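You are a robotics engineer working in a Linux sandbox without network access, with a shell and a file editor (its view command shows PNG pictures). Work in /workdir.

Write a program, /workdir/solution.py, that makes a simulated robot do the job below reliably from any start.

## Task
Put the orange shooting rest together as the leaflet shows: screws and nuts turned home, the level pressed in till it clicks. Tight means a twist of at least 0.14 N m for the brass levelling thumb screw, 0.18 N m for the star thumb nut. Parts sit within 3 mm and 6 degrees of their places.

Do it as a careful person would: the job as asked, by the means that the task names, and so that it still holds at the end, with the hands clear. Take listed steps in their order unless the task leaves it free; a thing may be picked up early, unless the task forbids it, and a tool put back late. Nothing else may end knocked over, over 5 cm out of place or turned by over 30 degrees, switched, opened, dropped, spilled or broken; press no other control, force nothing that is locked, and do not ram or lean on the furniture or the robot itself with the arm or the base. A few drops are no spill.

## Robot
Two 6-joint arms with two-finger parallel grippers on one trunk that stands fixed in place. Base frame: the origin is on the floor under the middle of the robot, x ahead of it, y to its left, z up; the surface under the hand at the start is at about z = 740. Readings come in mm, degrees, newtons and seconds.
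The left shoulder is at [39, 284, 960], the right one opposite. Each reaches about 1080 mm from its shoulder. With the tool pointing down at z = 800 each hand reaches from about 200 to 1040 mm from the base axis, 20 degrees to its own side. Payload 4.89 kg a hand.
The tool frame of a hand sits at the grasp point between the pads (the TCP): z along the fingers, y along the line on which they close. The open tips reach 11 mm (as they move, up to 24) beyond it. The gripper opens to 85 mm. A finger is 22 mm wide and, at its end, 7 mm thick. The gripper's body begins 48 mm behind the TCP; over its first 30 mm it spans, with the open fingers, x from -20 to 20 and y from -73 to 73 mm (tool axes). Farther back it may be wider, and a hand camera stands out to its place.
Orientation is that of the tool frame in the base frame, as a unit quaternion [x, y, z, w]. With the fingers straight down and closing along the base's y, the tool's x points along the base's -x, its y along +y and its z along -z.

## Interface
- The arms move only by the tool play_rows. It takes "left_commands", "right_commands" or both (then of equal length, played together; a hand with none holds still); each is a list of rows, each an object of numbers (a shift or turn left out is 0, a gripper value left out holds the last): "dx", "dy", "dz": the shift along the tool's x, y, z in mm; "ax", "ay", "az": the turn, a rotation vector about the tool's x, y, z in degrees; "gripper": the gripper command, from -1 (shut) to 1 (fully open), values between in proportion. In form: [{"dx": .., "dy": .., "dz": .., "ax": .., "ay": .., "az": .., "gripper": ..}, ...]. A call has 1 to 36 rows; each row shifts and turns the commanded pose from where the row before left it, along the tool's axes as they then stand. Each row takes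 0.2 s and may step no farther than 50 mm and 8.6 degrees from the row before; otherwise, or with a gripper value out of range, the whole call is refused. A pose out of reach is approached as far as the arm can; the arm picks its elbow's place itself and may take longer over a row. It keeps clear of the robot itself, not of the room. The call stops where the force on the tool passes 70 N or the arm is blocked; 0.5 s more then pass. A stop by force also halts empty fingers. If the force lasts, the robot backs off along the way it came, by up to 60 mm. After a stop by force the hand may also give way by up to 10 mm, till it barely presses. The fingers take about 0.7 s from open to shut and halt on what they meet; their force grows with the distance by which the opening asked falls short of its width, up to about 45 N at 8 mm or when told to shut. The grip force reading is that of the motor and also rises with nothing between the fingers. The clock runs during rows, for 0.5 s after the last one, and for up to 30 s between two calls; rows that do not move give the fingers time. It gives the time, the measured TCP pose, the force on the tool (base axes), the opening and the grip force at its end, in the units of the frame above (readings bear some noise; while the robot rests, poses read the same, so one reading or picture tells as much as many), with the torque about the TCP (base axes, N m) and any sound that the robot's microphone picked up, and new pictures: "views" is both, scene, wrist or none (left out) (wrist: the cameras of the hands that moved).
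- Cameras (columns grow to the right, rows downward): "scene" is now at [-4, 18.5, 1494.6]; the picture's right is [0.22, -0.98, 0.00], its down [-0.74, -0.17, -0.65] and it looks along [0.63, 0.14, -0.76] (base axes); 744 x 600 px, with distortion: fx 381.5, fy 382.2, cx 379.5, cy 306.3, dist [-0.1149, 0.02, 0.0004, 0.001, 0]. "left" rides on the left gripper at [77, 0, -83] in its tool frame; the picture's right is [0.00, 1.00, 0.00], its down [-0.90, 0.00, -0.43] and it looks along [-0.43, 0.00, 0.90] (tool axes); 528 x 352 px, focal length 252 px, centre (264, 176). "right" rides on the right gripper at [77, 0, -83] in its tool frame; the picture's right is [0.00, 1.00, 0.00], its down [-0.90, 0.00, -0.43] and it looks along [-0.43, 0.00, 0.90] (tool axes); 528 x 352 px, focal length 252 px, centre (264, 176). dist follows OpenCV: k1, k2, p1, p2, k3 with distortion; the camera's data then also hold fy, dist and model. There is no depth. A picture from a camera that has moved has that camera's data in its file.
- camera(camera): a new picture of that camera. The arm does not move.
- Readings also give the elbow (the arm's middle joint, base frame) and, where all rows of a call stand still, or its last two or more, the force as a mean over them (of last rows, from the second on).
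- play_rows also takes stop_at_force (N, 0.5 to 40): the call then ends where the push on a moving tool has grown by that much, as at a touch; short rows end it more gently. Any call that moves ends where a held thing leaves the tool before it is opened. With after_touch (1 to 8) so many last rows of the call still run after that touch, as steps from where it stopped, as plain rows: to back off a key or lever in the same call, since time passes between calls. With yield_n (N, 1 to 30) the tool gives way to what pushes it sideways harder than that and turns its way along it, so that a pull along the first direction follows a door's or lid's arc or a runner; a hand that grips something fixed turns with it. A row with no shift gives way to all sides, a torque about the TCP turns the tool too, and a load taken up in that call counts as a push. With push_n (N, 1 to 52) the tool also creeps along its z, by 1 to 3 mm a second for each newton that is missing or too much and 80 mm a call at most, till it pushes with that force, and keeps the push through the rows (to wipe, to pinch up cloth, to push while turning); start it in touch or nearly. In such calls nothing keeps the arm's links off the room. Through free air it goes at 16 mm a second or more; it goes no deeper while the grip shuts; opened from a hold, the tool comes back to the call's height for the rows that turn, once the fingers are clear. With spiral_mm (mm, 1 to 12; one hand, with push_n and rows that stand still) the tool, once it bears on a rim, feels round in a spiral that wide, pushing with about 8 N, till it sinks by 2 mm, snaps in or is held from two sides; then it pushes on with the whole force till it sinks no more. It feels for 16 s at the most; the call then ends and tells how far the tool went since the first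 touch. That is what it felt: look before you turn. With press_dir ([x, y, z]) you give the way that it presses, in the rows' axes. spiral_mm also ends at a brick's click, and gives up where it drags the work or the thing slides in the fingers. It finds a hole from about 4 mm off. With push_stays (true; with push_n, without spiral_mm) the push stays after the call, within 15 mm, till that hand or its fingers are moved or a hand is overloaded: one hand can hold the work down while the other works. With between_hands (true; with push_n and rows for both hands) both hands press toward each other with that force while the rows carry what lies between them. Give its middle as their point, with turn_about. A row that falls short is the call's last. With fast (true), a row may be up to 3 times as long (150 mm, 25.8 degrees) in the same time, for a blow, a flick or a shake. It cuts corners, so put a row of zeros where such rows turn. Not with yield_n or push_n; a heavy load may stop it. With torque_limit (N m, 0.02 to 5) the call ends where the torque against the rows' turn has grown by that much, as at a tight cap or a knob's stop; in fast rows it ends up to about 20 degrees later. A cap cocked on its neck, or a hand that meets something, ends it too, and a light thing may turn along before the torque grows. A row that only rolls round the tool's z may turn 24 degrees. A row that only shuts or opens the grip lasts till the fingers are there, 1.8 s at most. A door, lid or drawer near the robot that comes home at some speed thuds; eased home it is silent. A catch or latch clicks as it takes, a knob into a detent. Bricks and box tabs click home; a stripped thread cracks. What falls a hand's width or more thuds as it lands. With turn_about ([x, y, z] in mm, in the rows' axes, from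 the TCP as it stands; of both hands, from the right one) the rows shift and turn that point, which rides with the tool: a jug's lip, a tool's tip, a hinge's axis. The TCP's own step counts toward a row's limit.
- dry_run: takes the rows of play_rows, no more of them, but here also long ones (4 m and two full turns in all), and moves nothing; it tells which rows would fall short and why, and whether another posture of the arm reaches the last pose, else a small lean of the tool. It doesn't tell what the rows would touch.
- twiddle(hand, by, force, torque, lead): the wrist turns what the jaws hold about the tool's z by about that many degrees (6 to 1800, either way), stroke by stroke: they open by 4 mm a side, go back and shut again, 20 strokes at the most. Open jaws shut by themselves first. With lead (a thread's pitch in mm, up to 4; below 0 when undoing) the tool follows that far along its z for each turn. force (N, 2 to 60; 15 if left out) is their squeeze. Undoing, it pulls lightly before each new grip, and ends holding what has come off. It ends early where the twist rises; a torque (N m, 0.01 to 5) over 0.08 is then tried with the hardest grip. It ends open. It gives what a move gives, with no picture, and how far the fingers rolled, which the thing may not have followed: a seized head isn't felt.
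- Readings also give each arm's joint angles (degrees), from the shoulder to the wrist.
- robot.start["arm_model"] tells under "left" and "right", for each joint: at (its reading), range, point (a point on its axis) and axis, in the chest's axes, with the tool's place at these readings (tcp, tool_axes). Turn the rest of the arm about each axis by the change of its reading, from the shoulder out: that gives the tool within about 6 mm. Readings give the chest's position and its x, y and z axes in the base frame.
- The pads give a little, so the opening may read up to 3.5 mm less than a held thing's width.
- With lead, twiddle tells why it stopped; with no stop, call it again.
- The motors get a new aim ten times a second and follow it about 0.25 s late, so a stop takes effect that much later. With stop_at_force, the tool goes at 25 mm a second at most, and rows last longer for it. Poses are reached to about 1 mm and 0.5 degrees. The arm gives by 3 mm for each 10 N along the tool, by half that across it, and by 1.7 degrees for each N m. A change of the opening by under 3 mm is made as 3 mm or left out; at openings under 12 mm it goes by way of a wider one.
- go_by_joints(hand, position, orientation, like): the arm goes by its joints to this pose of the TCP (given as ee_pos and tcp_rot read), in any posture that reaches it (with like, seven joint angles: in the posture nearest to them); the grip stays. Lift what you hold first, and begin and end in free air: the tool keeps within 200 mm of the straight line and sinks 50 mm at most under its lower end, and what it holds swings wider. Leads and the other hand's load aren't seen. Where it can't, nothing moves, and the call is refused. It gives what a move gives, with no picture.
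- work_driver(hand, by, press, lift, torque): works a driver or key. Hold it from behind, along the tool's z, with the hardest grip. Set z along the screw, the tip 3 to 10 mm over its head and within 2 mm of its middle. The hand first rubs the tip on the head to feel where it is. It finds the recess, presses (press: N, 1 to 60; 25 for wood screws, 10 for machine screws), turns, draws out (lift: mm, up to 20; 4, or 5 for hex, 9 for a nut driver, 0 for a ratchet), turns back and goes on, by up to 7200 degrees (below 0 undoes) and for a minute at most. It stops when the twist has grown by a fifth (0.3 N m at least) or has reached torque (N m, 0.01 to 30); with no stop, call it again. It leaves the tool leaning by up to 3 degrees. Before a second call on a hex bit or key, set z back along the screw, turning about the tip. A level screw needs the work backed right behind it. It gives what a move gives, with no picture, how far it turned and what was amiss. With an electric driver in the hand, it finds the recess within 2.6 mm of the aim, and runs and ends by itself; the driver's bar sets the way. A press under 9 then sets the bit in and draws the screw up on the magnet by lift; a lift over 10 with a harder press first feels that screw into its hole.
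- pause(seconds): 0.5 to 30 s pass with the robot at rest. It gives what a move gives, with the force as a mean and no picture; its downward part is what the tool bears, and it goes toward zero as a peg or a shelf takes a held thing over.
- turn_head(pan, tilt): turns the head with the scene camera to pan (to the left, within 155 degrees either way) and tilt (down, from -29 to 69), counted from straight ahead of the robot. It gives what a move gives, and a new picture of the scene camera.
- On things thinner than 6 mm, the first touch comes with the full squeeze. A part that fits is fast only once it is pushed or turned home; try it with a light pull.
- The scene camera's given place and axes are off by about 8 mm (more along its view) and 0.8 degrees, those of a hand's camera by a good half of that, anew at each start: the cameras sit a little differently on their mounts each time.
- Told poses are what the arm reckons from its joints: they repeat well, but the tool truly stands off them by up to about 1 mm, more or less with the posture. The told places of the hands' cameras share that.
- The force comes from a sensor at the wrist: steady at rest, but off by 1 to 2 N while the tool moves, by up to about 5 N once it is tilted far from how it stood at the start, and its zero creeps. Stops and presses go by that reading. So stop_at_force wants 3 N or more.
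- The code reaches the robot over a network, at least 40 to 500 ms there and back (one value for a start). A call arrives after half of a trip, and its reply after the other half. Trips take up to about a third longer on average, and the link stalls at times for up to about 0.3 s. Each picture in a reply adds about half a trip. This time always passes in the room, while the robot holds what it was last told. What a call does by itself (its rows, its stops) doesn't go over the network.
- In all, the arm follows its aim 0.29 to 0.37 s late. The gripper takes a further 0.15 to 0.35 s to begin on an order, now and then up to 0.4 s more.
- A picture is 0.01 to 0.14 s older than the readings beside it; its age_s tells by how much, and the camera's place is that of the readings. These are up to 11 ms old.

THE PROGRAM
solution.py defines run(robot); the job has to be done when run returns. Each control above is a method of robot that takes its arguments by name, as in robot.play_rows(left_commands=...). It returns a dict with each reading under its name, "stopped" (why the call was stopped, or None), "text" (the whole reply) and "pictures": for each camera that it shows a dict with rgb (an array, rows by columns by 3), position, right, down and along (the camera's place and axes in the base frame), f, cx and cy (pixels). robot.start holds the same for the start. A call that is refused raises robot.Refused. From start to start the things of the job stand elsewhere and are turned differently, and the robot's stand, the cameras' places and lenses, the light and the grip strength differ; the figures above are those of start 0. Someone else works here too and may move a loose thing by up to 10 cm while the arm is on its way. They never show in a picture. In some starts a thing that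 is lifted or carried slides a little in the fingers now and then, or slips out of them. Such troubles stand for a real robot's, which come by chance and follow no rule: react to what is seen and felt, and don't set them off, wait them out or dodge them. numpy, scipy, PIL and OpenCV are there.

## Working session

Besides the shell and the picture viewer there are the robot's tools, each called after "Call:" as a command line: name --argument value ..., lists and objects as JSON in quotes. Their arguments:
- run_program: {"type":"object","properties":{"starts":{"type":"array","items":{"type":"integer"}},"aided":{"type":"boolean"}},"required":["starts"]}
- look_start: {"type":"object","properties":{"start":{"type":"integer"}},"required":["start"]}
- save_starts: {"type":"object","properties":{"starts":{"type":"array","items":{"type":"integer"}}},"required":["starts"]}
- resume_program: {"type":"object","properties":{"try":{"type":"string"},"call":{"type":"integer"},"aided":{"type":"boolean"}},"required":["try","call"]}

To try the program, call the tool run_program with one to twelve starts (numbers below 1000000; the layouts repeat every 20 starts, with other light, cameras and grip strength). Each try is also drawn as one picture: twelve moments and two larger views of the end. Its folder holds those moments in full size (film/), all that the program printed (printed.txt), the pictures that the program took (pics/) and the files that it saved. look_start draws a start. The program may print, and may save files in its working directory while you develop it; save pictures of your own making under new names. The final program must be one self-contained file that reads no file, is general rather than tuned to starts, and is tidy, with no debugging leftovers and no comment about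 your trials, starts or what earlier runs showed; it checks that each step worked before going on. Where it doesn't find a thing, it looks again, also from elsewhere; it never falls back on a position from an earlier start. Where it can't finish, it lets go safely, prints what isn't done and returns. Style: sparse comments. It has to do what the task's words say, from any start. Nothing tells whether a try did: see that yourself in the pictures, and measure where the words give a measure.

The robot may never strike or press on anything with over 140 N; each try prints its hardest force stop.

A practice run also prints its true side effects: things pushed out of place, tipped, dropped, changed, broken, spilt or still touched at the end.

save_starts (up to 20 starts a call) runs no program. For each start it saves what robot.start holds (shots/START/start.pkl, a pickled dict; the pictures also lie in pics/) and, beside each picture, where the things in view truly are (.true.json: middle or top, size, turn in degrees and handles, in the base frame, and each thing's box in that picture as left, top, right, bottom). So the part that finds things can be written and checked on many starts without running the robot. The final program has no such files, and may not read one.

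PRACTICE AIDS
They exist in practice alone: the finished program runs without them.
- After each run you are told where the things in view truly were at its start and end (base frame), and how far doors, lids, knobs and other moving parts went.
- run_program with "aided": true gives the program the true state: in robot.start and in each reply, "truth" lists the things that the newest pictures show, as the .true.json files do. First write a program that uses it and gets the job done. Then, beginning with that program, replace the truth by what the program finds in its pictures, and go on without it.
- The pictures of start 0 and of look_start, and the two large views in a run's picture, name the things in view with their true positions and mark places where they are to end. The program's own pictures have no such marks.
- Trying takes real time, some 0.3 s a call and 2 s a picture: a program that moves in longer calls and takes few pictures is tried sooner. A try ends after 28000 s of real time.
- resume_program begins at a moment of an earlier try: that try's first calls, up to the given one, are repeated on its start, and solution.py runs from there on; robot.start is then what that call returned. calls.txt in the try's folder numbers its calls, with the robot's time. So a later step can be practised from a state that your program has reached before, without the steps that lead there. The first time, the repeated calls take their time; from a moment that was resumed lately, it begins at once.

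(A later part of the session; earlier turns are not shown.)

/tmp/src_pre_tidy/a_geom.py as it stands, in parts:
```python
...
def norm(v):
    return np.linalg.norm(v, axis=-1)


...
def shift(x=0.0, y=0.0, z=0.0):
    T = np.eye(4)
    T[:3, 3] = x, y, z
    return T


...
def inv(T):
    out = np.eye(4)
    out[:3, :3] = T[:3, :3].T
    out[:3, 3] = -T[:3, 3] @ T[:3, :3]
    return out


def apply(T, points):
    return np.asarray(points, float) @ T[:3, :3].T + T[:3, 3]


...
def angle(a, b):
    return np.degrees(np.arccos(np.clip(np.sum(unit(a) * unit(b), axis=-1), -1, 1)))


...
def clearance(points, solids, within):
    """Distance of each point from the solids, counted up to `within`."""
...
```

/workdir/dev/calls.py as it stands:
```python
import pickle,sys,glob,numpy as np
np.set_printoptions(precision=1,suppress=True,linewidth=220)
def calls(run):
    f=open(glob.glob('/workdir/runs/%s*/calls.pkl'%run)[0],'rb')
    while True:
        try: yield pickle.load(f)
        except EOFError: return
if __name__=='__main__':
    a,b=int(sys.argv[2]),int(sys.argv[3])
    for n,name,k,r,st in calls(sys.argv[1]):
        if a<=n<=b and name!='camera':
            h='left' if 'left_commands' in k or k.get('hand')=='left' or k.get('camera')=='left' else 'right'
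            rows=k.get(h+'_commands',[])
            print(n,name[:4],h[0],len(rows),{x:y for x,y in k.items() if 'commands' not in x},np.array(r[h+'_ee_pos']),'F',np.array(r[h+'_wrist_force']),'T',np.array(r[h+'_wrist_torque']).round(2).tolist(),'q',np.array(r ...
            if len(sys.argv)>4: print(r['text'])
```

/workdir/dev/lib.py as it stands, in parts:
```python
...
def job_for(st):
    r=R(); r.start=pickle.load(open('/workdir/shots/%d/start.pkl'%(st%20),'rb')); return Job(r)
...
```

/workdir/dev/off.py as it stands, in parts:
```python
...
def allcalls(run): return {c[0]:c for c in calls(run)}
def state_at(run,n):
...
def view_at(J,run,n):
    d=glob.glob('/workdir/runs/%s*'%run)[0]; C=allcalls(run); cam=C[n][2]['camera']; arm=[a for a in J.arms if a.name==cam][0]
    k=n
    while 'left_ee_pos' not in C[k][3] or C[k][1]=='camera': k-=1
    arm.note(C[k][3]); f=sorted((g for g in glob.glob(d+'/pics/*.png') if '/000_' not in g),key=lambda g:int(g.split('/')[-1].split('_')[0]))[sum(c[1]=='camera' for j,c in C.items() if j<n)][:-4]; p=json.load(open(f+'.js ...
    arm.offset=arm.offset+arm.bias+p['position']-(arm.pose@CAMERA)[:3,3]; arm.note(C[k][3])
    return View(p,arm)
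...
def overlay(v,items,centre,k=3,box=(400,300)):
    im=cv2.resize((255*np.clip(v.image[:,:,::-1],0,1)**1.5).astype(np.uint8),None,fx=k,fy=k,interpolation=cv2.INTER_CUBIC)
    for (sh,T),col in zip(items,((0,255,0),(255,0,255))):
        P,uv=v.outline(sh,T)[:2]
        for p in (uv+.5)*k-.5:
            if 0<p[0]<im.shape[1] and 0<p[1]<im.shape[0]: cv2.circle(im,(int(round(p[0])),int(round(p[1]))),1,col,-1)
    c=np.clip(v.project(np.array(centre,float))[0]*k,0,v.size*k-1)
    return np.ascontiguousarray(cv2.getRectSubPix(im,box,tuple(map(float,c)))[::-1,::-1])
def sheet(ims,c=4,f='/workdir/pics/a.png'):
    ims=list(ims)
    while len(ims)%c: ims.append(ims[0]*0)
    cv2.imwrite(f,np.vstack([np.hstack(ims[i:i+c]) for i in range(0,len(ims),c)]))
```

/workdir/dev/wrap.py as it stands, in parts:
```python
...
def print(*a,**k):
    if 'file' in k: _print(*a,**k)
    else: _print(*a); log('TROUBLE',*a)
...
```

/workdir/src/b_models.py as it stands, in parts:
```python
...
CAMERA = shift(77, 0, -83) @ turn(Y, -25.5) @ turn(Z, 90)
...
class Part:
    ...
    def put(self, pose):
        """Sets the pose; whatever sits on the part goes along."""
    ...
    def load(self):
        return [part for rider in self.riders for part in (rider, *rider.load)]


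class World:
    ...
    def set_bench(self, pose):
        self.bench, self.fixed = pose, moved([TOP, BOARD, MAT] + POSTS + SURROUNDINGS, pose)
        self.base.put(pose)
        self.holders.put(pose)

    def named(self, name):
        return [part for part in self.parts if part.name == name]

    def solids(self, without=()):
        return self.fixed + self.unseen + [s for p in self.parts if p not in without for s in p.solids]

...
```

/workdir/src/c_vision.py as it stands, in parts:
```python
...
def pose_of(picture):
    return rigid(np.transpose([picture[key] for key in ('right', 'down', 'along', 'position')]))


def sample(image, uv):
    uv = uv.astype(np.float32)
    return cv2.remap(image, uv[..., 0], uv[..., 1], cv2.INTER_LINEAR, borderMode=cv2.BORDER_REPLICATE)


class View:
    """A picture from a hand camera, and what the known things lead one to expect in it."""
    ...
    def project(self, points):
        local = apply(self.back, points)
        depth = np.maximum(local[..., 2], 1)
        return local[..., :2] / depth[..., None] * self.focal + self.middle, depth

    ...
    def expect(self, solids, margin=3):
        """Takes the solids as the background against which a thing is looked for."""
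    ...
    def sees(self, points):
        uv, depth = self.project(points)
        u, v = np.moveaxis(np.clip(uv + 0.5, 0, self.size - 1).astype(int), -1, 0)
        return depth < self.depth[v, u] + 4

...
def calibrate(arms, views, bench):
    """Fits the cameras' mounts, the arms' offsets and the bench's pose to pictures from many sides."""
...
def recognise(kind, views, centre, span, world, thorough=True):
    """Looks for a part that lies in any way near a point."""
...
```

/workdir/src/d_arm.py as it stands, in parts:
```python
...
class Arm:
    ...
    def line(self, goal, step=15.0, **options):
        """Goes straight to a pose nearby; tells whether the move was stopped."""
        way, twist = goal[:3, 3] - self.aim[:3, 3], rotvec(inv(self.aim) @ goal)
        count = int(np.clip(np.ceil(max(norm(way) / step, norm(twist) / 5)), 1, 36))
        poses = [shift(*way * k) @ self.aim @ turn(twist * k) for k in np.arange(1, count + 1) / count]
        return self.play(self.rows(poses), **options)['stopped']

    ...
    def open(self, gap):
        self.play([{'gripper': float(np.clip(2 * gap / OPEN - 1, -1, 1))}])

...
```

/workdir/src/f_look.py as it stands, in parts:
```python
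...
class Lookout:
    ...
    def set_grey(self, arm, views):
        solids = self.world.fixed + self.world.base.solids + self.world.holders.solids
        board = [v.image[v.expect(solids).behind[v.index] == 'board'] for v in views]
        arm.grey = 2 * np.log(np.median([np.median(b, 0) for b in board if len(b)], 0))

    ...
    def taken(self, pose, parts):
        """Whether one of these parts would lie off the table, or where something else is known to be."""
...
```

```bash
cd /workdir && cat src/d_arm.py
```

```text
# ---------------------------------------------------------------- the arms

class Trouble(Exception):
    """A step didn't work out and has to be tried again."""


class Lost(Trouble):
    """A search of the whole table didn't turn up a part."""


class NoGrip(Trouble):
    """A part lies where the fingers can't take it."""


class Arm:
    """One arm with its gripper and camera."""

    UPPER, FORE, OFFSET, WRIST, TOOL = 425.0, 392.0, 134.0, 100.0, 242.0
    LOW, HIGH = np.array([-100, -60, 16, -10, 22, -171]), np.array([100, 100, 146, 215, 158, 171])
    DETOURS = ((None, 0), (0, 0), (40, 0), (90, 0), (150, 0), (40, 70), (90, 70), (150, 70), (150, 150), (220, 150))

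    def __init__(self, robot, name, world):
        self.robot, self.name, self.world = robot, name, world
        self.side = 1 if name == 'left' else -1
        self.base = np.add(robot.start['chest position'], robot.start['arm_model'][name]['point'][0])
        self.mount, self.bias, self.offset, self.grey = np.eye(4), np.zeros(3), np.zeros(3), np.zeros(3)
        self.held, self.hold, self.grip, self.sounds = None, None, None, []
        self.note(robot.start)
        self.aim = self.pose
        self.home = self.forward(np.array([[-55, -8, 108, 100, 90, -30]]))[0][0]
        self.body = [rod(215, 700, 1450, None, *self.base[:2] * (1, -1)), rod(130, 0, 1600, None),
                     rod(150, self.home[2, 3] - 30, 1500, None, *self.home[:2, 3] * (1, -1))]
        self.failures = []

    def note(self, reply):
        self.reply = reply
        self.pose = shift(*self.offset + reply[self.name + '_ee_pos'])
        self.pose[:3, :3] = Rotation.from_quat(reply[self.name + '_tcp_rot']).as_matrix()
        self.gap = reply[self.name + '_finger_gap']
        self.force = np.array(reply[self.name + '_wrist_force'])
        self.torque = np.array(reply[self.name + '_wrist_torque'])
        self.sounds += re.findall('heard: (.*)', reply['text'])
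        self.joints = np.delete(reply[self.name + '_joint angles'], 2)
        return reply

    def call(self, control, **arguments):
        try:
            return getattr(self.robot, control)(**arguments)
        except self.robot.Refused as refusal:
            raise Trouble('the robot refused %s: %s' % (control, refusal)) from None

    def forward(self, joints):
        """Tool poses, and points along the links, for rows of joint angles."""
        q = np.radians(joints).T[..., None]
        heading, pitch, lean = -self.side * q[0], q[1] + q[2] - q[3], self.side * (q[4] - np.pi / 2)
        u, v = np.cos(heading) * X + np.sin(heading) * Y, np.cos(heading) * Y - np.sin(heading) * X
        elbow = self.base + self.UPPER * (np.sin(q[1]) * u + np.cos(q[1]) * Z)
        end = elbow + self.FORE * (np.sin(q[1] + q[2]) * u + np.cos(q[1] + q[2]) * Z)
        bend = end - self.side * self.OFFSET * v
        out = np.cos(pitch) * u - np.sin(pitch) * Z
        wrist = bend + self.WRIST * out
        z = np.sin(lean) * v - np.cos(lean) * np.cross(out, v)
        x = -np.cos(q[5]) * out + self.side * np.sin(q[5]) * np.cross(z, out)
        poses = np.tile(np.eye(4), (len(joints), 1, 1))
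        poses[:, :3] = np.stack([x, np.cross(z, x), z, wrist + self.TOOL * z], -1)
        links = [elbow + k * (end - elbow) for k in (0, 0.25, 0.5, 0.75, 1)] + [(end + bend) / 2, bend, wrist]
        return poses, np.stack(links, 1)

    def inverse(self, poses):
        """Joint angles in the elbow-up posture, and by how many degrees they keep within their ranges."""
        x, z = poses[:, :3, 0], poses[:, :3, 2]
        wrist = poses[:, :3, 3] - self.TOOL * z - self.base
        heading = np.arctan2(wrist[:, 1], wrist[:, 0]) + self.side * np.arcsin(
            self.OFFSET / np.maximum(norm(wrist[:, :2]), self.OFFSET))
        u = np.cos(heading)[:, None] * X + np.sin(heading)[:, None] * Y
        v = np.cross(Z, u)
        out = unit(np.cross(z, v))
        bend = wrist - self.WRIST * out
        r, h = np.sum(bend * u, 1), bend[:, 2]
        cosine = (r * r + h * h - self.UPPER ** 2 - self.FORE ** 2) / (2 * self.UPPER * self.FORE)
        elbow = np.arccos(np.clip(cosine, -1, 1))
        shoulder = np.arctan2(r, h) - np.arctan2(self.FORE * np.sin(elbow), self.UPPER + self.FORE * np.cos(elbow))
        pitch = np.arctan2(-out[:, 2], np.sum(out * u, 1))
        lean = np.arcsin(np.clip(np.sum(z * v, 1), -1, 1))
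        roll = np.arctan2(self.side * np.sum(x * np.cross(z, out), 1), -np.sum(x * out, 1))
        joints = np.degrees(np.stack([-self.side * heading, shoulder, elbow, shoulder + elbow - pitch,
                                      np.pi / 2 + self.side * lean, roll], 1))
        return joints, np.minimum(joints - self.LOW, self.HIGH - joints).min(1)

    def room(self, poses, gap, solids, within=12.0, load=None):
        """The least clearance of hand, links and load at each pose."""
        (points, needs), solids = hand_points(round(gap)), solids + self.body
        if load is not None:
            points, needs = np.vstack([points, load]), np.r_[needs, np.zeros(len(load))]
        room = (clearance(carried(poses, points), solids, within + 4) - needs).min(1)
        links = self.forward(self.inverse(poses)[0])[1]
        return np.minimum(np.minimum(room, clearance(links, solids, within + 68).min(1) - 68), within)

    def route(self, goal):
        """Poses that lead to the goal clear of all that is known, or None."""
        solids, load = self.world.solids([self.held]), None
        if self.held:
            load = apply(self.hold, self.held.kind.points)
        ends = np.array([self.pose, goal])
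        allowed = np.minimum(self.room(ends, self.gap, solids, 15, load) - 1, 14)
        if allowed[1] < -1.5:
            return None
        top = max(self.pose[2, 3], goal[2, 3])
        best, widest = None, -np.inf
        for rise, back in self.DETOURS:
            stops = list(ends)
            if rise is not None:
                stops[1:1] = [shift(*unit(self.base[:2] - T[:2, 3]) * back, top + rise - T[2, 3]) @ T for T in ends]
            path = self.through(np.array(stops))
            if path is not None:
                away = norm(path[:, None, :3, 3] - ends[:, :3, 3])
                room = self.room(path, self.gap, solids, 15, load)
                spare = (room - np.minimum((allowed + 0.15 * away).min(1), 14)).min()
                if spare >= 0:
                    return path
                if spare > widest and room.min() >= min(allowed.min(), 6):
                    best, widest = path, spare
        return best

    def through(self, stops):
        """Closely spaced poses along straight lines in joint space."""
        joints, margin = self.inverse(stops)
        if (margin[1:] < 0).any():
            return None
        path = []
        for i in range(len(stops) - 1):
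            line = self.forward(np.linspace(joints[i], joints[i + 1], 12))[0]
            length = norm(np.diff(line[:, :3, 3], axis=0)).max() * 11
            turned = max(norm(rotvec(inv(a) @ b)) for a, b in zip(line, line[1:])) * 11
            count = int(np.ceil(max(length / 20, turned / 4)))
            if count:
                path += [*self.forward(np.linspace(joints[i], joints[i + 1], count + 1))[0][1:-1], stops[i + 1]]
        return np.array(path or [stops[-1]])

    def rows(self, poses):
        rows = []
        for a, b in zip([self.aim] + list(poses), poses):
            step = inv(a) @ b
            rows.append(dict(zip(('dx', 'dy', 'dz', 'ax', 'ay', 'az'), map(float, (*step[:3, 3], *rotvec(step))))))
        return rows

    def play(self, rows, **options):
        """Plays rows and keeps track of the commanded pose that the next ones count from."""
        self.note(self.call('play_rows', **{self.name + '_commands': rows}, **options))
        for row in rows:
            step = [row.get(k, 0) for k in ('dx', 'dy', 'dz', 'ax', 'ay', 'az')]
            self.aim = self.aim @ shift(*step[:3]) @ turn(step[3:])
        lag = inv(self.aim) @ self.pose
        trust = 1 if self.reply['stopped'] or 'push_n' in options or norm(lag[:3, 3]) > 15 else 0.3
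        self.aim = self.aim @ shift(*lag[:3, 3] * trust) @ turn(rotvec(lag) * trust)
        if self.held and (self.gap < min(self.grip.width / 2, 2.5) or 'left the tool' in (self.reply['stopped'] or '')):
            self.lose()
        return self.reply

    def lose(self):
        """Takes note that the held part is gone; it is first looked for right below."""
        part, self.held = self.held, None
        part.put(self.world.lowered(part.kind, self.pose @ self.hold))
        raise Trouble('the %s slipped out of the fingers' % part.name)

    def travel(self, goal):
        """Goes to a pose through free air."""
        for _ in range(4):
            path = self.route(goal)
            if path is None:
                raise Trouble('no clear way for the %s arm' % self.name)
            path = list(path if self.held else path[::-2][::-1])
            while path and not self.play(self.rows(path[:36]))['stopped']:
                path = path[36:]
            if self.reply['stopped'] or norm(self.force) > 20:
                self.line(shift(*unit(self.force) * 10 + 15 * Z) @ self.pose, 8)
                raise Trouble('the %s arm met something on its way' % self.name)
            if norm(self.pose[:3, 3] - goal[:3, 3]) < 4 and norm(rotvec(inv(self.pose) @ goal)) < 2:
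                return
        raise Trouble('the %s arm did not arrive' % self.name)

    def line(self, goal, step=15.0, **options):
        """Goes straight to a pose nearby; tells whether the move was stopped."""
        way, twist = goal[:3, 3] - self.aim[:3, 3], rotvec(inv(self.aim) @ goal)
        count = int(np.clip(np.ceil(max(norm(way) / step, norm(twist) / 5)), 1, 36))
        poses = [shift(*way * k) @ self.aim @ turn(twist * k) for k in np.arange(1, count + 1) / count]
        return self.play(self.rows(poses), **options)['stopped']

    def settle(self, goal):
        for _ in range(3):
            self.line(goal)
            if norm(self.pose[:3, 3] - goal[:3, 3]) < 0.5:
                break

    def feel(self, way, steps, force=4.0):
        """Goes on along a direction by these steps, until it touches something; tells whether it did."""
        for first in range(0, len(steps), 36):
            poses = [shift(*way * d) @ self.aim for d in np.cumsum(steps[first:first + 36])]
            if self.play(self.rows(poses), stop_at_force=force)['stopped']:
                return True
        return False

    def push(self, force, count=2, way=np.zeros(3), **options):
        """Bears straight down with this force for some rows, which may take it along a way."""
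        poses = [shift(*way * k / count) @ self.aim for k in range(1, count + 1)]
        rows = self.rows(poses) if way.any() else [{}] * count
        self.play(rows, push_n=force, press_dir=[float(k) for k in -Z @ self.aim[:3, :3]], **options)

    def twiddle(self, **options):
        self.note(self.call('twiddle', hand=self.name, **options))
        self.aim = self.pose
        return self.reply

    def look(self):
        """Takes a picture, and brings the told place of the tool into line with that of the camera."""
        picture = self.call('camera', camera=self.name)['pictures'][self.name]
        change = 0.6 * np.clip(self.bias + picture['position'] - (self.pose @ CAMERA)[:3, 3], -1.5, 1.5)
        self.offset, self.pose, self.aim = self.offset + change, shift(*change) @ self.pose, shift(*change) @ self.aim
        return View(picture, self)

    def open(self, gap):
        self.play([{'gripper': float(np.clip(2 * gap / OPEN - 1, -1, 1))}])

    def height_over(self, place):
        """How far the held part is above a place."""
        return (self.pose @ self.hold)[2, 3] - place.pose[2, 3]

    @property
    def busy(self):
        return norm(self.pose[:3, 3] - self.home[:3, 3]) > 10

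    def park(self):
        if self.busy:
            self.travel(self.home)

    def viewpoints(self, target, distance, subject=None):
        """Clear tool poses that point the camera at the target, with their pitch, azimuth and blocked share."""
        grid = np.array(list(itertools.product((10, 25, 40, 52), range(-180, 180, 20))), float)
        poses = np.array([shift(*target) @ turn(Z, azimuth) @ turn(Y, -pitch) @ DOWN @ turn(Z, 90) @ shift(z=-distance)
                          @ turn(X, -5) @ inv(CAMERA) for pitch, azimuth in grid])
        good = self.inverse(poses)[1] > 3
        if good.any():
            room = [self.room(poses[good], gap, self.world.solids(), 16) for gap in (self.gap, OPEN)]
            good[good] = np.min(room, 0) > 15
        others = Shape([s for s in self.world.solids([subject]) if (s.normals @ target > s.offsets).any()])
        marks = target + 10 * np.array([Z, X + Z, Z - X, Y + Z, Z - Y])
        blocked = np.array([others.hides(marks, (T @ CAMERA)[:3, 3]).mean() for T in poses[good]])
        return poses[good], *grid[good].T, blocked

    def view(self, target, distance, pitch, azimuth):
        """Takes a picture of the target from about this side."""
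        poses, pitches, azimuths, _ = self.viewpoints(target, distance)
        return self.visit(poses, abs(pitches - pitch) / 10 + abs((azimuths - azimuth + 180) % 360 - 180) / 30)

    def view_anew(self, target, distance, earlier, subject=None):
        """Takes a picture of the target from a side that the earlier views don't cover."""
        for farther in (0, 50, 110):
            poses, pitches, _, blocked = self.viewpoints(target, distance + farther, subject)
            if len(poses) > 3:
                break
        if not len(poses):
            return None
        eyes = (poses @ CAMERA)[:, :3, 3]
        apart = [angle(eyes - target, v.eye - target) for v in earlier] or [42 - abs(pitches - 25)]
        effort = abs(self.inverse(poses)[0] - self.joints).max(1)
        return self.visit(poses, effort / 12 + 60 * blocked - np.minimum(np.min(apart, 0), 42))

    def visit(self, poses, costs):
        for pose in poses[np.argsort(costs)[:4]]:
            try:
                self.travel(pose)
                if self.gap < OPEN - 5:
                    self.open(OPEN)
                return self.look()
            except Trouble:
                continue
        return None
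```

```bash
cd /workdir && cat dev/off.py | head -70; cat dev/lib.py | head -20; cat build.sh; sed -n 90,140p dev/wrap.py; ls runs | tr '\n' ' '
```

```text
from lib import *
import json,functools
from PIL import Image
@functools.cache
def allcalls(run): return {c[0]:c for c in calls(run)}
def state_at(run,n):
    d=glob.glob('/workdir/runs/%s*'%run)[0]; J=job_for(int(d.split('start')[1]))
    ck=max(int(f[-8:-4]) for f in glob.glob(d+'/ck/*.pkl') if int(f[-8:-4])<=n); st=pickle.load(open(d+'/ck/%04d.pkl'%ck,'rb'))
    J.world.set_bench(st['bench']); parts=st['parts']
    mv=[int(f[-7:-3]) for f in glob.glob(d+'/ck/move*.pk') if ck<=int(f[-7:-3])<=n]
    if mv: parts=pickle.load(open(d+'/ck/move%04d.pk'%max(mv),'rb'))[-1]
    for p,(_,T,s) in zip(J.world.parts,parts): p.put(T); p.fast=s
    for a,(m,b,g,aim) in zip(J.arms,st['arms']): a.mount,a.bias,a.grey=m,b,g
    return J
def view_at(J,run,n):
    d=glob.glob('/workdir/runs/%s*'%run)[0]; C=allcalls(run); cam=C[n][2]['camera']; arm=[a for a in J.arms if a.name==cam][0]
    k=n
    while 'left_ee_pos' not in C[k][3] or C[k][1]=='camera': k-=1
    arm.note(C[k][3]); f=sorted((g for g in glob.glob(d+'/pics/*.png') if '/000_' not in g),key=lambda g:int(g.split('/')[-1].split('_')[0]))[sum(c[1]=='camera' for j,c in C.items() if j<n)][:-4]; p=json.load(open(f+'.json')); p['rgb']=np.array(Image.open(f+'.png').convert('RGB'))
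    arm.offset=arm.offset+arm.bias+p['position']-(arm.pose@CAMERA)[:3,3]; arm.note(C[k][3])
    return View(p,arm)
def views_before(J,run,n,count):
    C=allcalls(run); return [view_at(J,run,k) for k in [k for k in range(n-30,n+1) if k in C and C[k][1]=='camera'][-count:]]
def truth(run,n,word):
    C=allcalls(run); k=n
    while k>0:
        t=[t for t in C[k][3].get('truth') or [] if word in t['name']]
        if t: return t
        k-=1
def overlay(v,items,centre,k=3,box=(400,300)):
    im=cv2.resize((255*np.clip(v.image[:,:,::-1],0,1)**1.5).astype(np.uint8),None,fx=k,fy=k,interpolation=cv2.INTER_CUBIC)
    for (sh,T),col in zip(items,((0,255,0),(255,0,255))):
        P,uv=v.outline(sh,T)[:2]
        for p in (uv+.5)*k-.5:
            if 0<p[0]<im.shape[1] and 0<p[1]<im.shape[0]: cv2.circle(im,(int(round(p[0])),int(round(p[1]))),1,col,-1)
    c=np.clip(v.project(np.array(centre,float))[0]*k,0,v.size*k-1)
    return np.ascontiguousarray(cv2.getRectSubPix(im,box,tuple(map(float,c)))[::-1,::-1])
def sheet(ims,c=4,f='/workdir/pics/a.png'):
    ims=list(ims)
    while len(ims)%c: ims.append(ims[0]*0)
    cv2.imwrite(f,np.vstack([np.hstack(ims[i:i+c]) for i in range(0,len(ims),c)]))
import os; os.environ['OMP_NUM_THREADS']=os.environ['OPENBLAS_NUM_THREADS']='1'
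import pickle,glob,time,sys
exec(''.join(open(f).read() for f in sorted(glob.glob('/workdir/src/[a-z]_*.py'))))
from calls import calls
cv2.setNumThreads(1); np.set_printoptions(precision=2,suppress=True,linewidth=170)
def trace(*a): pass
class R: pass
def job_for(st):
    r=R(); r.start=pickle.load(open('/workdir/shots/%d/start.pkl'%(st%20),'rb')); return Job(r)
def load_move(run,n):
    d=glob.glob('/workdir/runs/%s*'%run)[0]; J=job_for(int(d.split('start')[1]))
    an,pn,take,leave,w,B,parts=pickle.load(open(d+'/ck/move%04d.pk'%n,'rb')); J.world.set_bench(B)
    for p,(_,T,s) in zip(J.world.parts,parts): p.put(T); p.fast=s
    return J,[a for a in J.arms if a.name==an][0],take,leave
def reply(run,n): return [c for c in calls(run) if c[0]==n][0][3]
#!/bin/bash
# dev build: ./build.sh [LAST]
cd /workdir; (echo "import os; os.environ['OMP_NUM_THREADS']=os.environ['OPENBLAS_NUM_THREADS']='1'"; cat src/[a-z]_*.py dev/wrap.py; echo "FIRST=${1:-0}; LAST=${2:-99}"; [ -n "$3" ] && cat $3) > solution.py; python -m py_compile solution.py && echo built
    for p in P:
        if p.fast and p.name not in('base','holders'): job.world.named([s[1] for s in STEPS if s[0]==p.name][0])[0].riders.append(p)
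    for a,(m,b,g,aim),o in zip(job.arms,st['arms'],st.get('offsets') or [x[1] for x in st['arms']]): a.mount,a.bias,a.grey,a.offset=m,b,g,o; a.note(r); a.aim=aim
    return st['i']
TEST=None
def run(robot):
    global SPY,JOB
    SPY=Spy(robot); job=JOB=Job(SPY)
    try:
        if robot.start['time']>1: first=restore(job)
        else:
            job.lookout.set_up(); first=FIRST
            log('bench',job.world.bench[:3,3],*[np.r_[a.mount[:3,3],rotvec(a.mount),a.bias] for a in job.arms])
        if TEST: TEST(job)
        for i,step in enumerate(job.seats):
            if first<=i<LAST:
                save(job,i); job.fit(*step)
        save(job,min(LAST,16))
    except Exception: log(traceback.format_exc()[-1500:]); print('FAILED')
    job.withdraw()
002_start1 003_start1 004_start1 005_start1 006_start3 007_start1 008_start0 008_start17 008_start4 008_start7 009_start1 009_start10 009_start14 009_start15 009_start18 009_start5 009_start6 009_start9 010_start1 011_start1 012_start1 013_start1 014_start1 015_start1 016_start1 017_start1 017_start3 018_start1 018_start17 018_start2 018_start3 018_start6 018_start8 019_start5 020_start0 020_start10 020_start14 020_start17 020_start4 020_start5 020_start7 020_start9 021_start0 021_start1 021_start10 021_start14 021_start2 021_start3 021_start6 021_start8 022_start21 022_start26 023_start24 023_start31 023_start32 023_start33 023_start35 023_start36 023_start38 023_start39 024_start41 024_start43 024_start44 024_start47 024_start52 024_start56 025_start60 025_start62 025_start63 025_start65 025_start66 025_start67 025_start69 025_start71 025_start73 025_start75 025_start78 025_start79 026_start100 026_start102 026_start104 026_start105 026_start108 026_start109 026_start114 026_start117 027_start101 027_start103 027_start106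 027_start107 027_start110 027_start111 027_start112 027_start113 028_start101 028_start106 028_start107 028_start111 029_start101 029_start106 029_start107 029_start111 030_start115 030_start116 030_start118 030_start119 030_start126 030_start130 030_start131 030_start132 031_start140 031_start141 031_start142 031_start143 031_start144 031_start145 031_start147 031_start148 032_start200 032_start209 032_start213 032_start214 032_start215 032_start216 032_start217 032_start219 
```

```bash
cd /workdir/dev && cat > lf.py <<'EOF'
from off import *
runs=[os.path.basename(d) for d in sorted(glob.glob('/workdir/runs/03[01]_*'))]+['026_start109','026_start114','026_start117','027_start113']
tiles=[]
for run in runs:
    d='/workdir/runs/'+run; ck=min(int(f[-8:-4]) for f in glob.glob(d+'/ck/*.pkl'))
    J=state_at(run,ck); C=allcalls(run)
    V=[view_at(J,run,k) for k in sorted(C) if k<=ck and C[k][1]=='camera'][:26]
    g=np.moveaxis(np.mgrid[260:100:-1,330:-330:-1,-12:-11],0,-1)[:,:,0].astype(float)
    P=apply(J.world.bench,g); best=np.zeros(g.shape[:2]); im=np.zeros(g.shape[:2]+(3,),np.float32)
    for v in V:
        v.expect([]); uv,z=v.project(P); w=v.sees(P)/z*(v.eye[2]-740)/norm(P-v.eye)
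        s=sample(v.image,uv); m=w>best; im[m]=s[m]; best[m]=w[m]
    im=np.ascontiguousarray((255*np.clip(im[...,::-1],0,1)**1.5).astype(np.uint8))
    for y in (-200,0,200): cv2.line(im,(330-y,100),(330-y,120),(0,255,0),1)
    for y in range(-300,301,20): im[110,330-y-1:330-y+2]=(0,0,255)
    cv2.putText(im,run,(3,14),0,0.5,(0,255,255),1); tiles.append(im)
sheet(tiles,2)
EOF
python lf.py
```

```text
(no output)
```

View /workdir/pics/a.png

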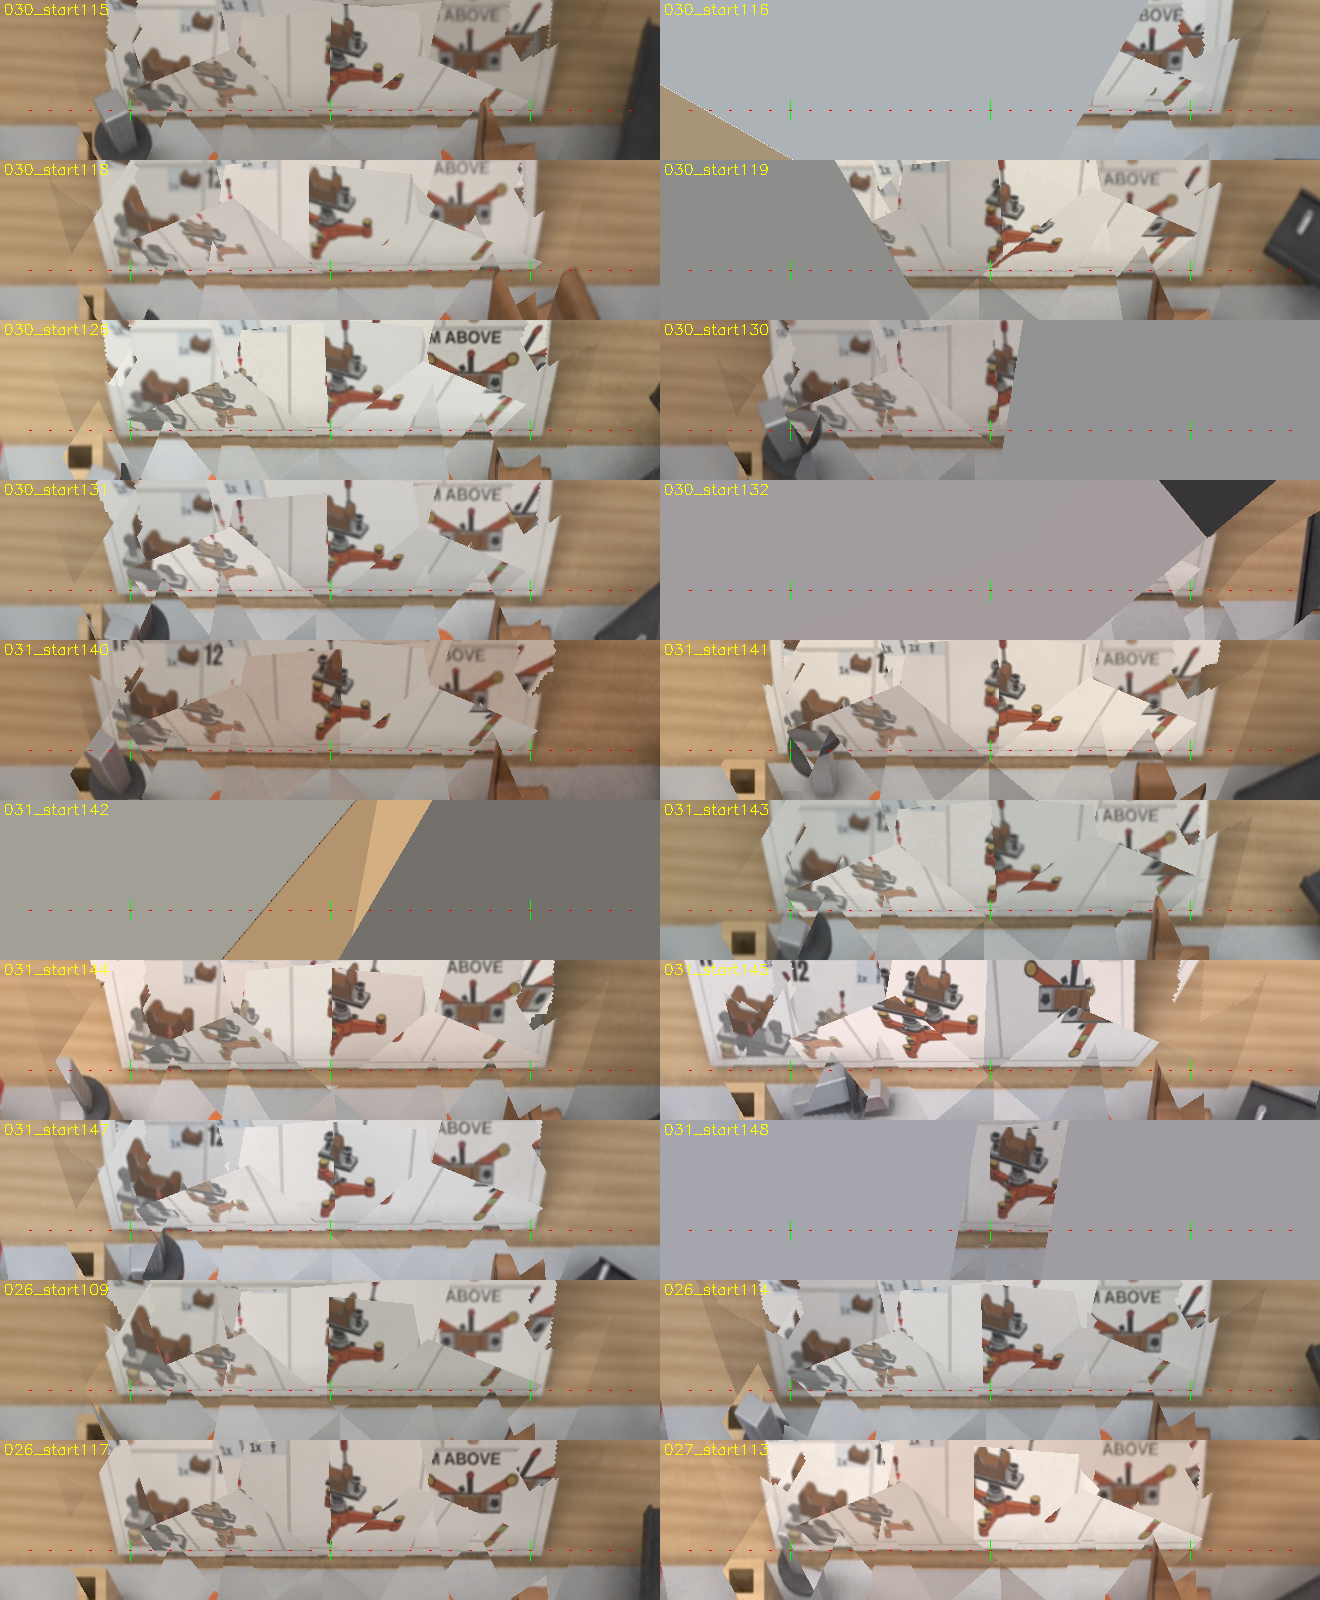

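```bash
cd /workdir/dev && cat > lf2.py <<'EOF'
from off import *
from multiprocessing import Pool
runs=['030_start115','031_start145','031_start142','030_start132','031_start140','030_start118','026_start105','031_start147']
def one(run):
    d='/workdir/runs/'+run; ck=min(int(f[-8:-4]) for f in glob.glob(d+'/ck/*.pkl'))
    J=state_at(run,ck); C=allcalls(run)
    V=[view_at(J,run,k) for k in sorted(C) if k<=ck and C[k][1]=='camera'][:24]
    for v in V: v.expect(J.world.base.solids+[s for p in J.world.parts[1:] for s in p.solids])
    G=[cv2.GaussianBlur(v.image.mean(2),(0,0),1)-cv2.GaussianBlur(v.image.mean(2),(0,0),6) for v in V]
    def score(x0,lean):
        s,y=np.mgrid[10:220:2.,-160:200:2.]
        P=apply(J.world.bench,np.stack([x0+s*np.sin(np.radians(lean)),y,-12+s*np.cos(np.radians(lean))],-1))
        A=[];W=[]
        for v,g in zip(V,G):
            uv,z=v.project(P); w=v.sees(P)&(z>50); A.append(sample(g,uv)*w); W.append(w)
        A=np.array(A); return ((A.sum(0)**2).sum()-(A**2).sum())/((np.sum(W,0)-1).clip(0)*(A**2).sum(0)).sum()
    r=max((score(x,l),x,l) for x in range(138,165,3) for l in range(10,36,2))
    r=max((score(x,l),x,l) for x in np.arange(r[1]-3,r[1]+3.1,1) for l in np.arange(r[2]-2,r[2]+2.1,.5))
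    return run,J.world.bench[:2,3],r
with Pool(4) as p:
    for r in p.imap(one,runs): print(r)
EOF
time python lf2.py; nproc
```

```text
('030_start115', array([724.9 ,  20.53]), (np.float64(0.9016273325276243), np.float64(139.0), np.float64(30.0)))
('031_start145', array([724.19, 119.23]), (np.float64(0.9052075186215077), np.float64(148.0), np.float64(30.5)))
('031_start142', array([775.55, 119.7 ]), (np.float64(0.8904319998358851), np.float64(139.0), np.float64(30.0)))
('030_start132', array([724.45,  19.34]), (np.float64(0.9111486856201209), np.float64(139.0), np.float64(30.0)))
('031_start140', array([675.12, 120.12]), (np.float64(0.8908562522745507), np.float64(142.0), np.float64(30.0)))
('030_start118', array([675.12, 119.64]), (np.float64(0.8849066305610832), np.float64(143.0), np.float64(30.0)))
('026_start105', array([724.57, 119.51]), (np.float64(0.8955724570636383), np.float64(148.0), np.float64(30.5)))
('031_start147', array([774.66,  20.85]), (np.float64(0.9088003690596206), np.float64(144.0), np.float64(30.5)))
2
real	0m21.958s
user	0m42.510s
sys	0m0.418s
```

```bash
cd /workdir/dev && cat > raw.py <<'EOF'
from off import *
def raw_view(J,run,k,gap=85):
    f=glob.glob('/workdir/runs/%s/pics/%03d_*.json'%(run,k))[0][:-5]; p=json.load(open(f+'.json')); p['rgb']=np.array(Image.open(f+'.png').convert('RGB'))
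    arm=[a for a in J.arms if a.name in f.split('/')[-1]][0]; arm.pose=pose_of(p)@inv(CAMERA); arm.gap=gap
    return View(p,arm)
def numbers(run): return sorted(k for f in glob.glob('/workdir/runs/%s/pics/*.json'%run) if 'true' not in f and 'scene' not in f for k in [int(f.split('/')[-1].split('_')[0])] if k)
def raw_setup(run,hub):
    J=job_for(int(run.split('start')[1])); W=J.world; W.set_bench(shift(*hub,752)); N=numbers(run)
    V=[raw_view(J,run,k) for k in N[:24]]
    for a in J.arms: J.lookout.set_grey(a,[v for v in V if v.arm is a][:5])
    W.set_bench(calibrate(J.arms,[v.expect([],16) for v in V],W.bench))
    for a in J.arms: J.lookout.set_grey(a,[v for v in V if v.arm is a][:7])
    return J,V
def seat_up(J,n):
    for name,seat in J.seats[:n]:
        p=[p for p in J.world.named(name) if not p.fast][0]; p.put(seat.pose); p.fast=True; seat.parent.riders.append(p)
EOF
cat > g1.py <<'EOF'
from raw import *
run='032_start215'; J,V=raw_setup(run,(725,20)); W=J.world; seat_up(J,6); print(W.bench[:3,3],numbers(run)[:26])
col=W.named('column')[0]; ims=[]
for ks in ((710,718),(733,735),(743,745),(757,759)):
    views=[raw_view(J,run,k).expect(W.solids([col])) for k in ks]
    T,e,q=recognise(col.kind,views,np.array([868,229,765.]),12,W)
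    P=apply(T,col.kind.points)
    print(ks,apply(inv(W.bench)@T,col.kind.shape.centre),angle(T[:3,2],Z),'%.0f %.2f'%(e,q),J.lookout.taken(T,[col]),np.mean(clearance(P,W.fixed,2)<-4))
    ims+=[overlay(v,[(col.kind.shape,T)],apply(T,col.kind.shape.centre),2,(320,300)) for v in views]
sheet(ims,4)
EOF
time python g1.py
```

```text
[724.59  20.09 752.34] [4, 6, 9, 11, 14, 16, 19, 21, 24, 26, 29, 31, 36, 38, 41, 43, 46, 48, 51, 53, 56, 58, 63, 66, 70, 86]
(710, 718) [136.64 191.54  22.03] 112.35733246240991 456 0.39 False 0.11244019138755981
(733, 735) [140.33 194.18  20.51] 115.0291090424434 439 0.41 False 0.16267942583732056
(743, 745) [139.6  194.45  21.17] 115.45700242029142 428 0.38 False 0.14832535885167464
(757, 759) [142.83 205.78  15.14] 66.89816686828956 562 0.56 False 0.22488038277511962
real	0m3.940s
user	0m3.745s
sys	0m0.154s
```

View /workdir/pics/a.png

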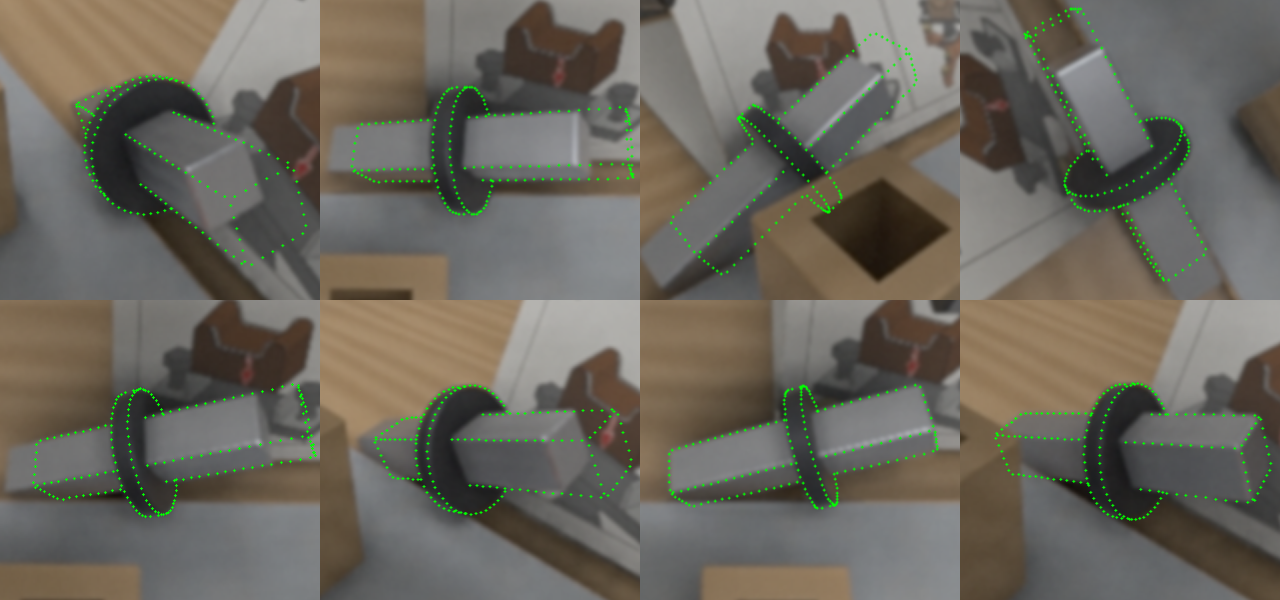

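```bash
cd /workdir/dev && cat > g2.py <<'EOF'
from raw import *
run='032_start215'; J,V=raw_setup(run,(725,20)); W=J.world; seat_up(J,6)
col=W.named('column')[0]; ims=[]; c=np.array([868,229,765.])
for k in numbers(run):
    if k<640: continue
    v=raw_view(J,run,k); uv,z=v.project(c)
    if z<260 and (uv>20).all() and (uv<v.size-20).all():
        im=overlay(v,[],c,1,(220,200)); cv2.putText(im,'%d %.0f'%(k,z),(3,14),0,0.5,(0,255,255),1); ims.append(im)
sheet(ims,7)
EOF
python g2.py; awk '{print $1,$2,$4}' ../runs/032_start215/calls.txt | sed -n '500,720p' | awk '{printf "%s%s ", ($3=="camera"?"C":($3=="play_rows"?"":$3)), $1":"int($2)}' | fold -w 200 | head -20
```

```text
500:1547 C501:1547 502:1549 503:1550 504:1555 505:1557 506:1559 507:1560 508:1562 509:1565 510:1568 511:1571 512:1573 C513:1573 514:1575 C515:1576 516:1577 C517:1578 518:1583 C519:1584 520:1586 C521:1
587 522:1589 C523:1589 524:1592 C525:1592 526:1595 C527:1596 528:1599 C529:1600 530:1603 C531:1604 532:1606 C533:1607 534:1609 535:1614 C536:1614 537:1617 C538:1617 539:1620 C540:1620 541:1622 C542:16
23 543:1626 C544:1626 545:1630 C546:1630 547:1634 C548:1634 549:1637 C550:1637 551:1643 552:1648 C553:1649 554:1652 C555:1652 556:1655 C557:1655 558:1658 559:1663 C560:1663 561:1664 562:1665 563:1667 
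564:1672 565:1673 566:1674 567:1677 568:1679 569:1685 C570:1685 571:1686 572:1687 573:1688 574:1693 575:1694 576:1697 577:1698 578:1699 C579:1700 580:1702 C581:1703 582:1706 C583:1706 584:1709 C585:17
09 586:1712 C587:1712 588:1715 589:1717 C590:1717 591:1718 592:1724 593:1725 594:1726 595:1727 596:1730 597:1732 598:1734 599:1736 C600:1736 601:1743 C602:1743 603:1745 C604:1746 605:1751 C606:1752 60
7:1754 C608:1754 609:1757 C610:1757 611:1760 C612:1760 613:1763 C614:1764 615:1767 C616:1768 617:1771 C618:1771 619:1774 C620:1775 621:1777 622:1782 C623:1782 624:1784 C625:1785 626:1787 C627:1787 628
:1790 C629:1790 630:1794 C631:1794 632:1798 C633:1798 634:1802 C635:1802 636:1805 C637:1805 638:1811 639:1817 C640:1817 641:1820 C642:1820 643:1823 644:1826 645:1827 646:1828 647:1829 648:1833 649:183
6 650:1838 651:1839 652:1841 C653:1841 654:1845 C655:1845 656:1850 C657:1851 658:1853 C659:1854 660:1857 C661:1857 662:1860 C663:1861 664:1865 C665:1865 666:1868 C667:1868 668:1872 669:1874 670:1875 6
71:1876 672:1877 673:1881 674:1883 675:1885 676:1886 677:1888 C678:1889 679:1892 C680:1892 681:1896 C682:1897 683:1899 C684:1899 685:1902 C686:1902 687:1905 C688:1905 689:1908 C690:1908 691:1911 C692:
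1912 693:1916 694:1919 695:1921 696:1922 697:1923 698:1927 699:1929 700:1932 701:1936 702:1938 C703:1938 704:1941 C705:1941 706:1946 707:1949 708:1951 709:1955 710:1957 711:1959 712:1961 713:1963 C714
:1964 715:1966 C716:1967 717:1969 C718:1969 719:1972 C720:1973 
```

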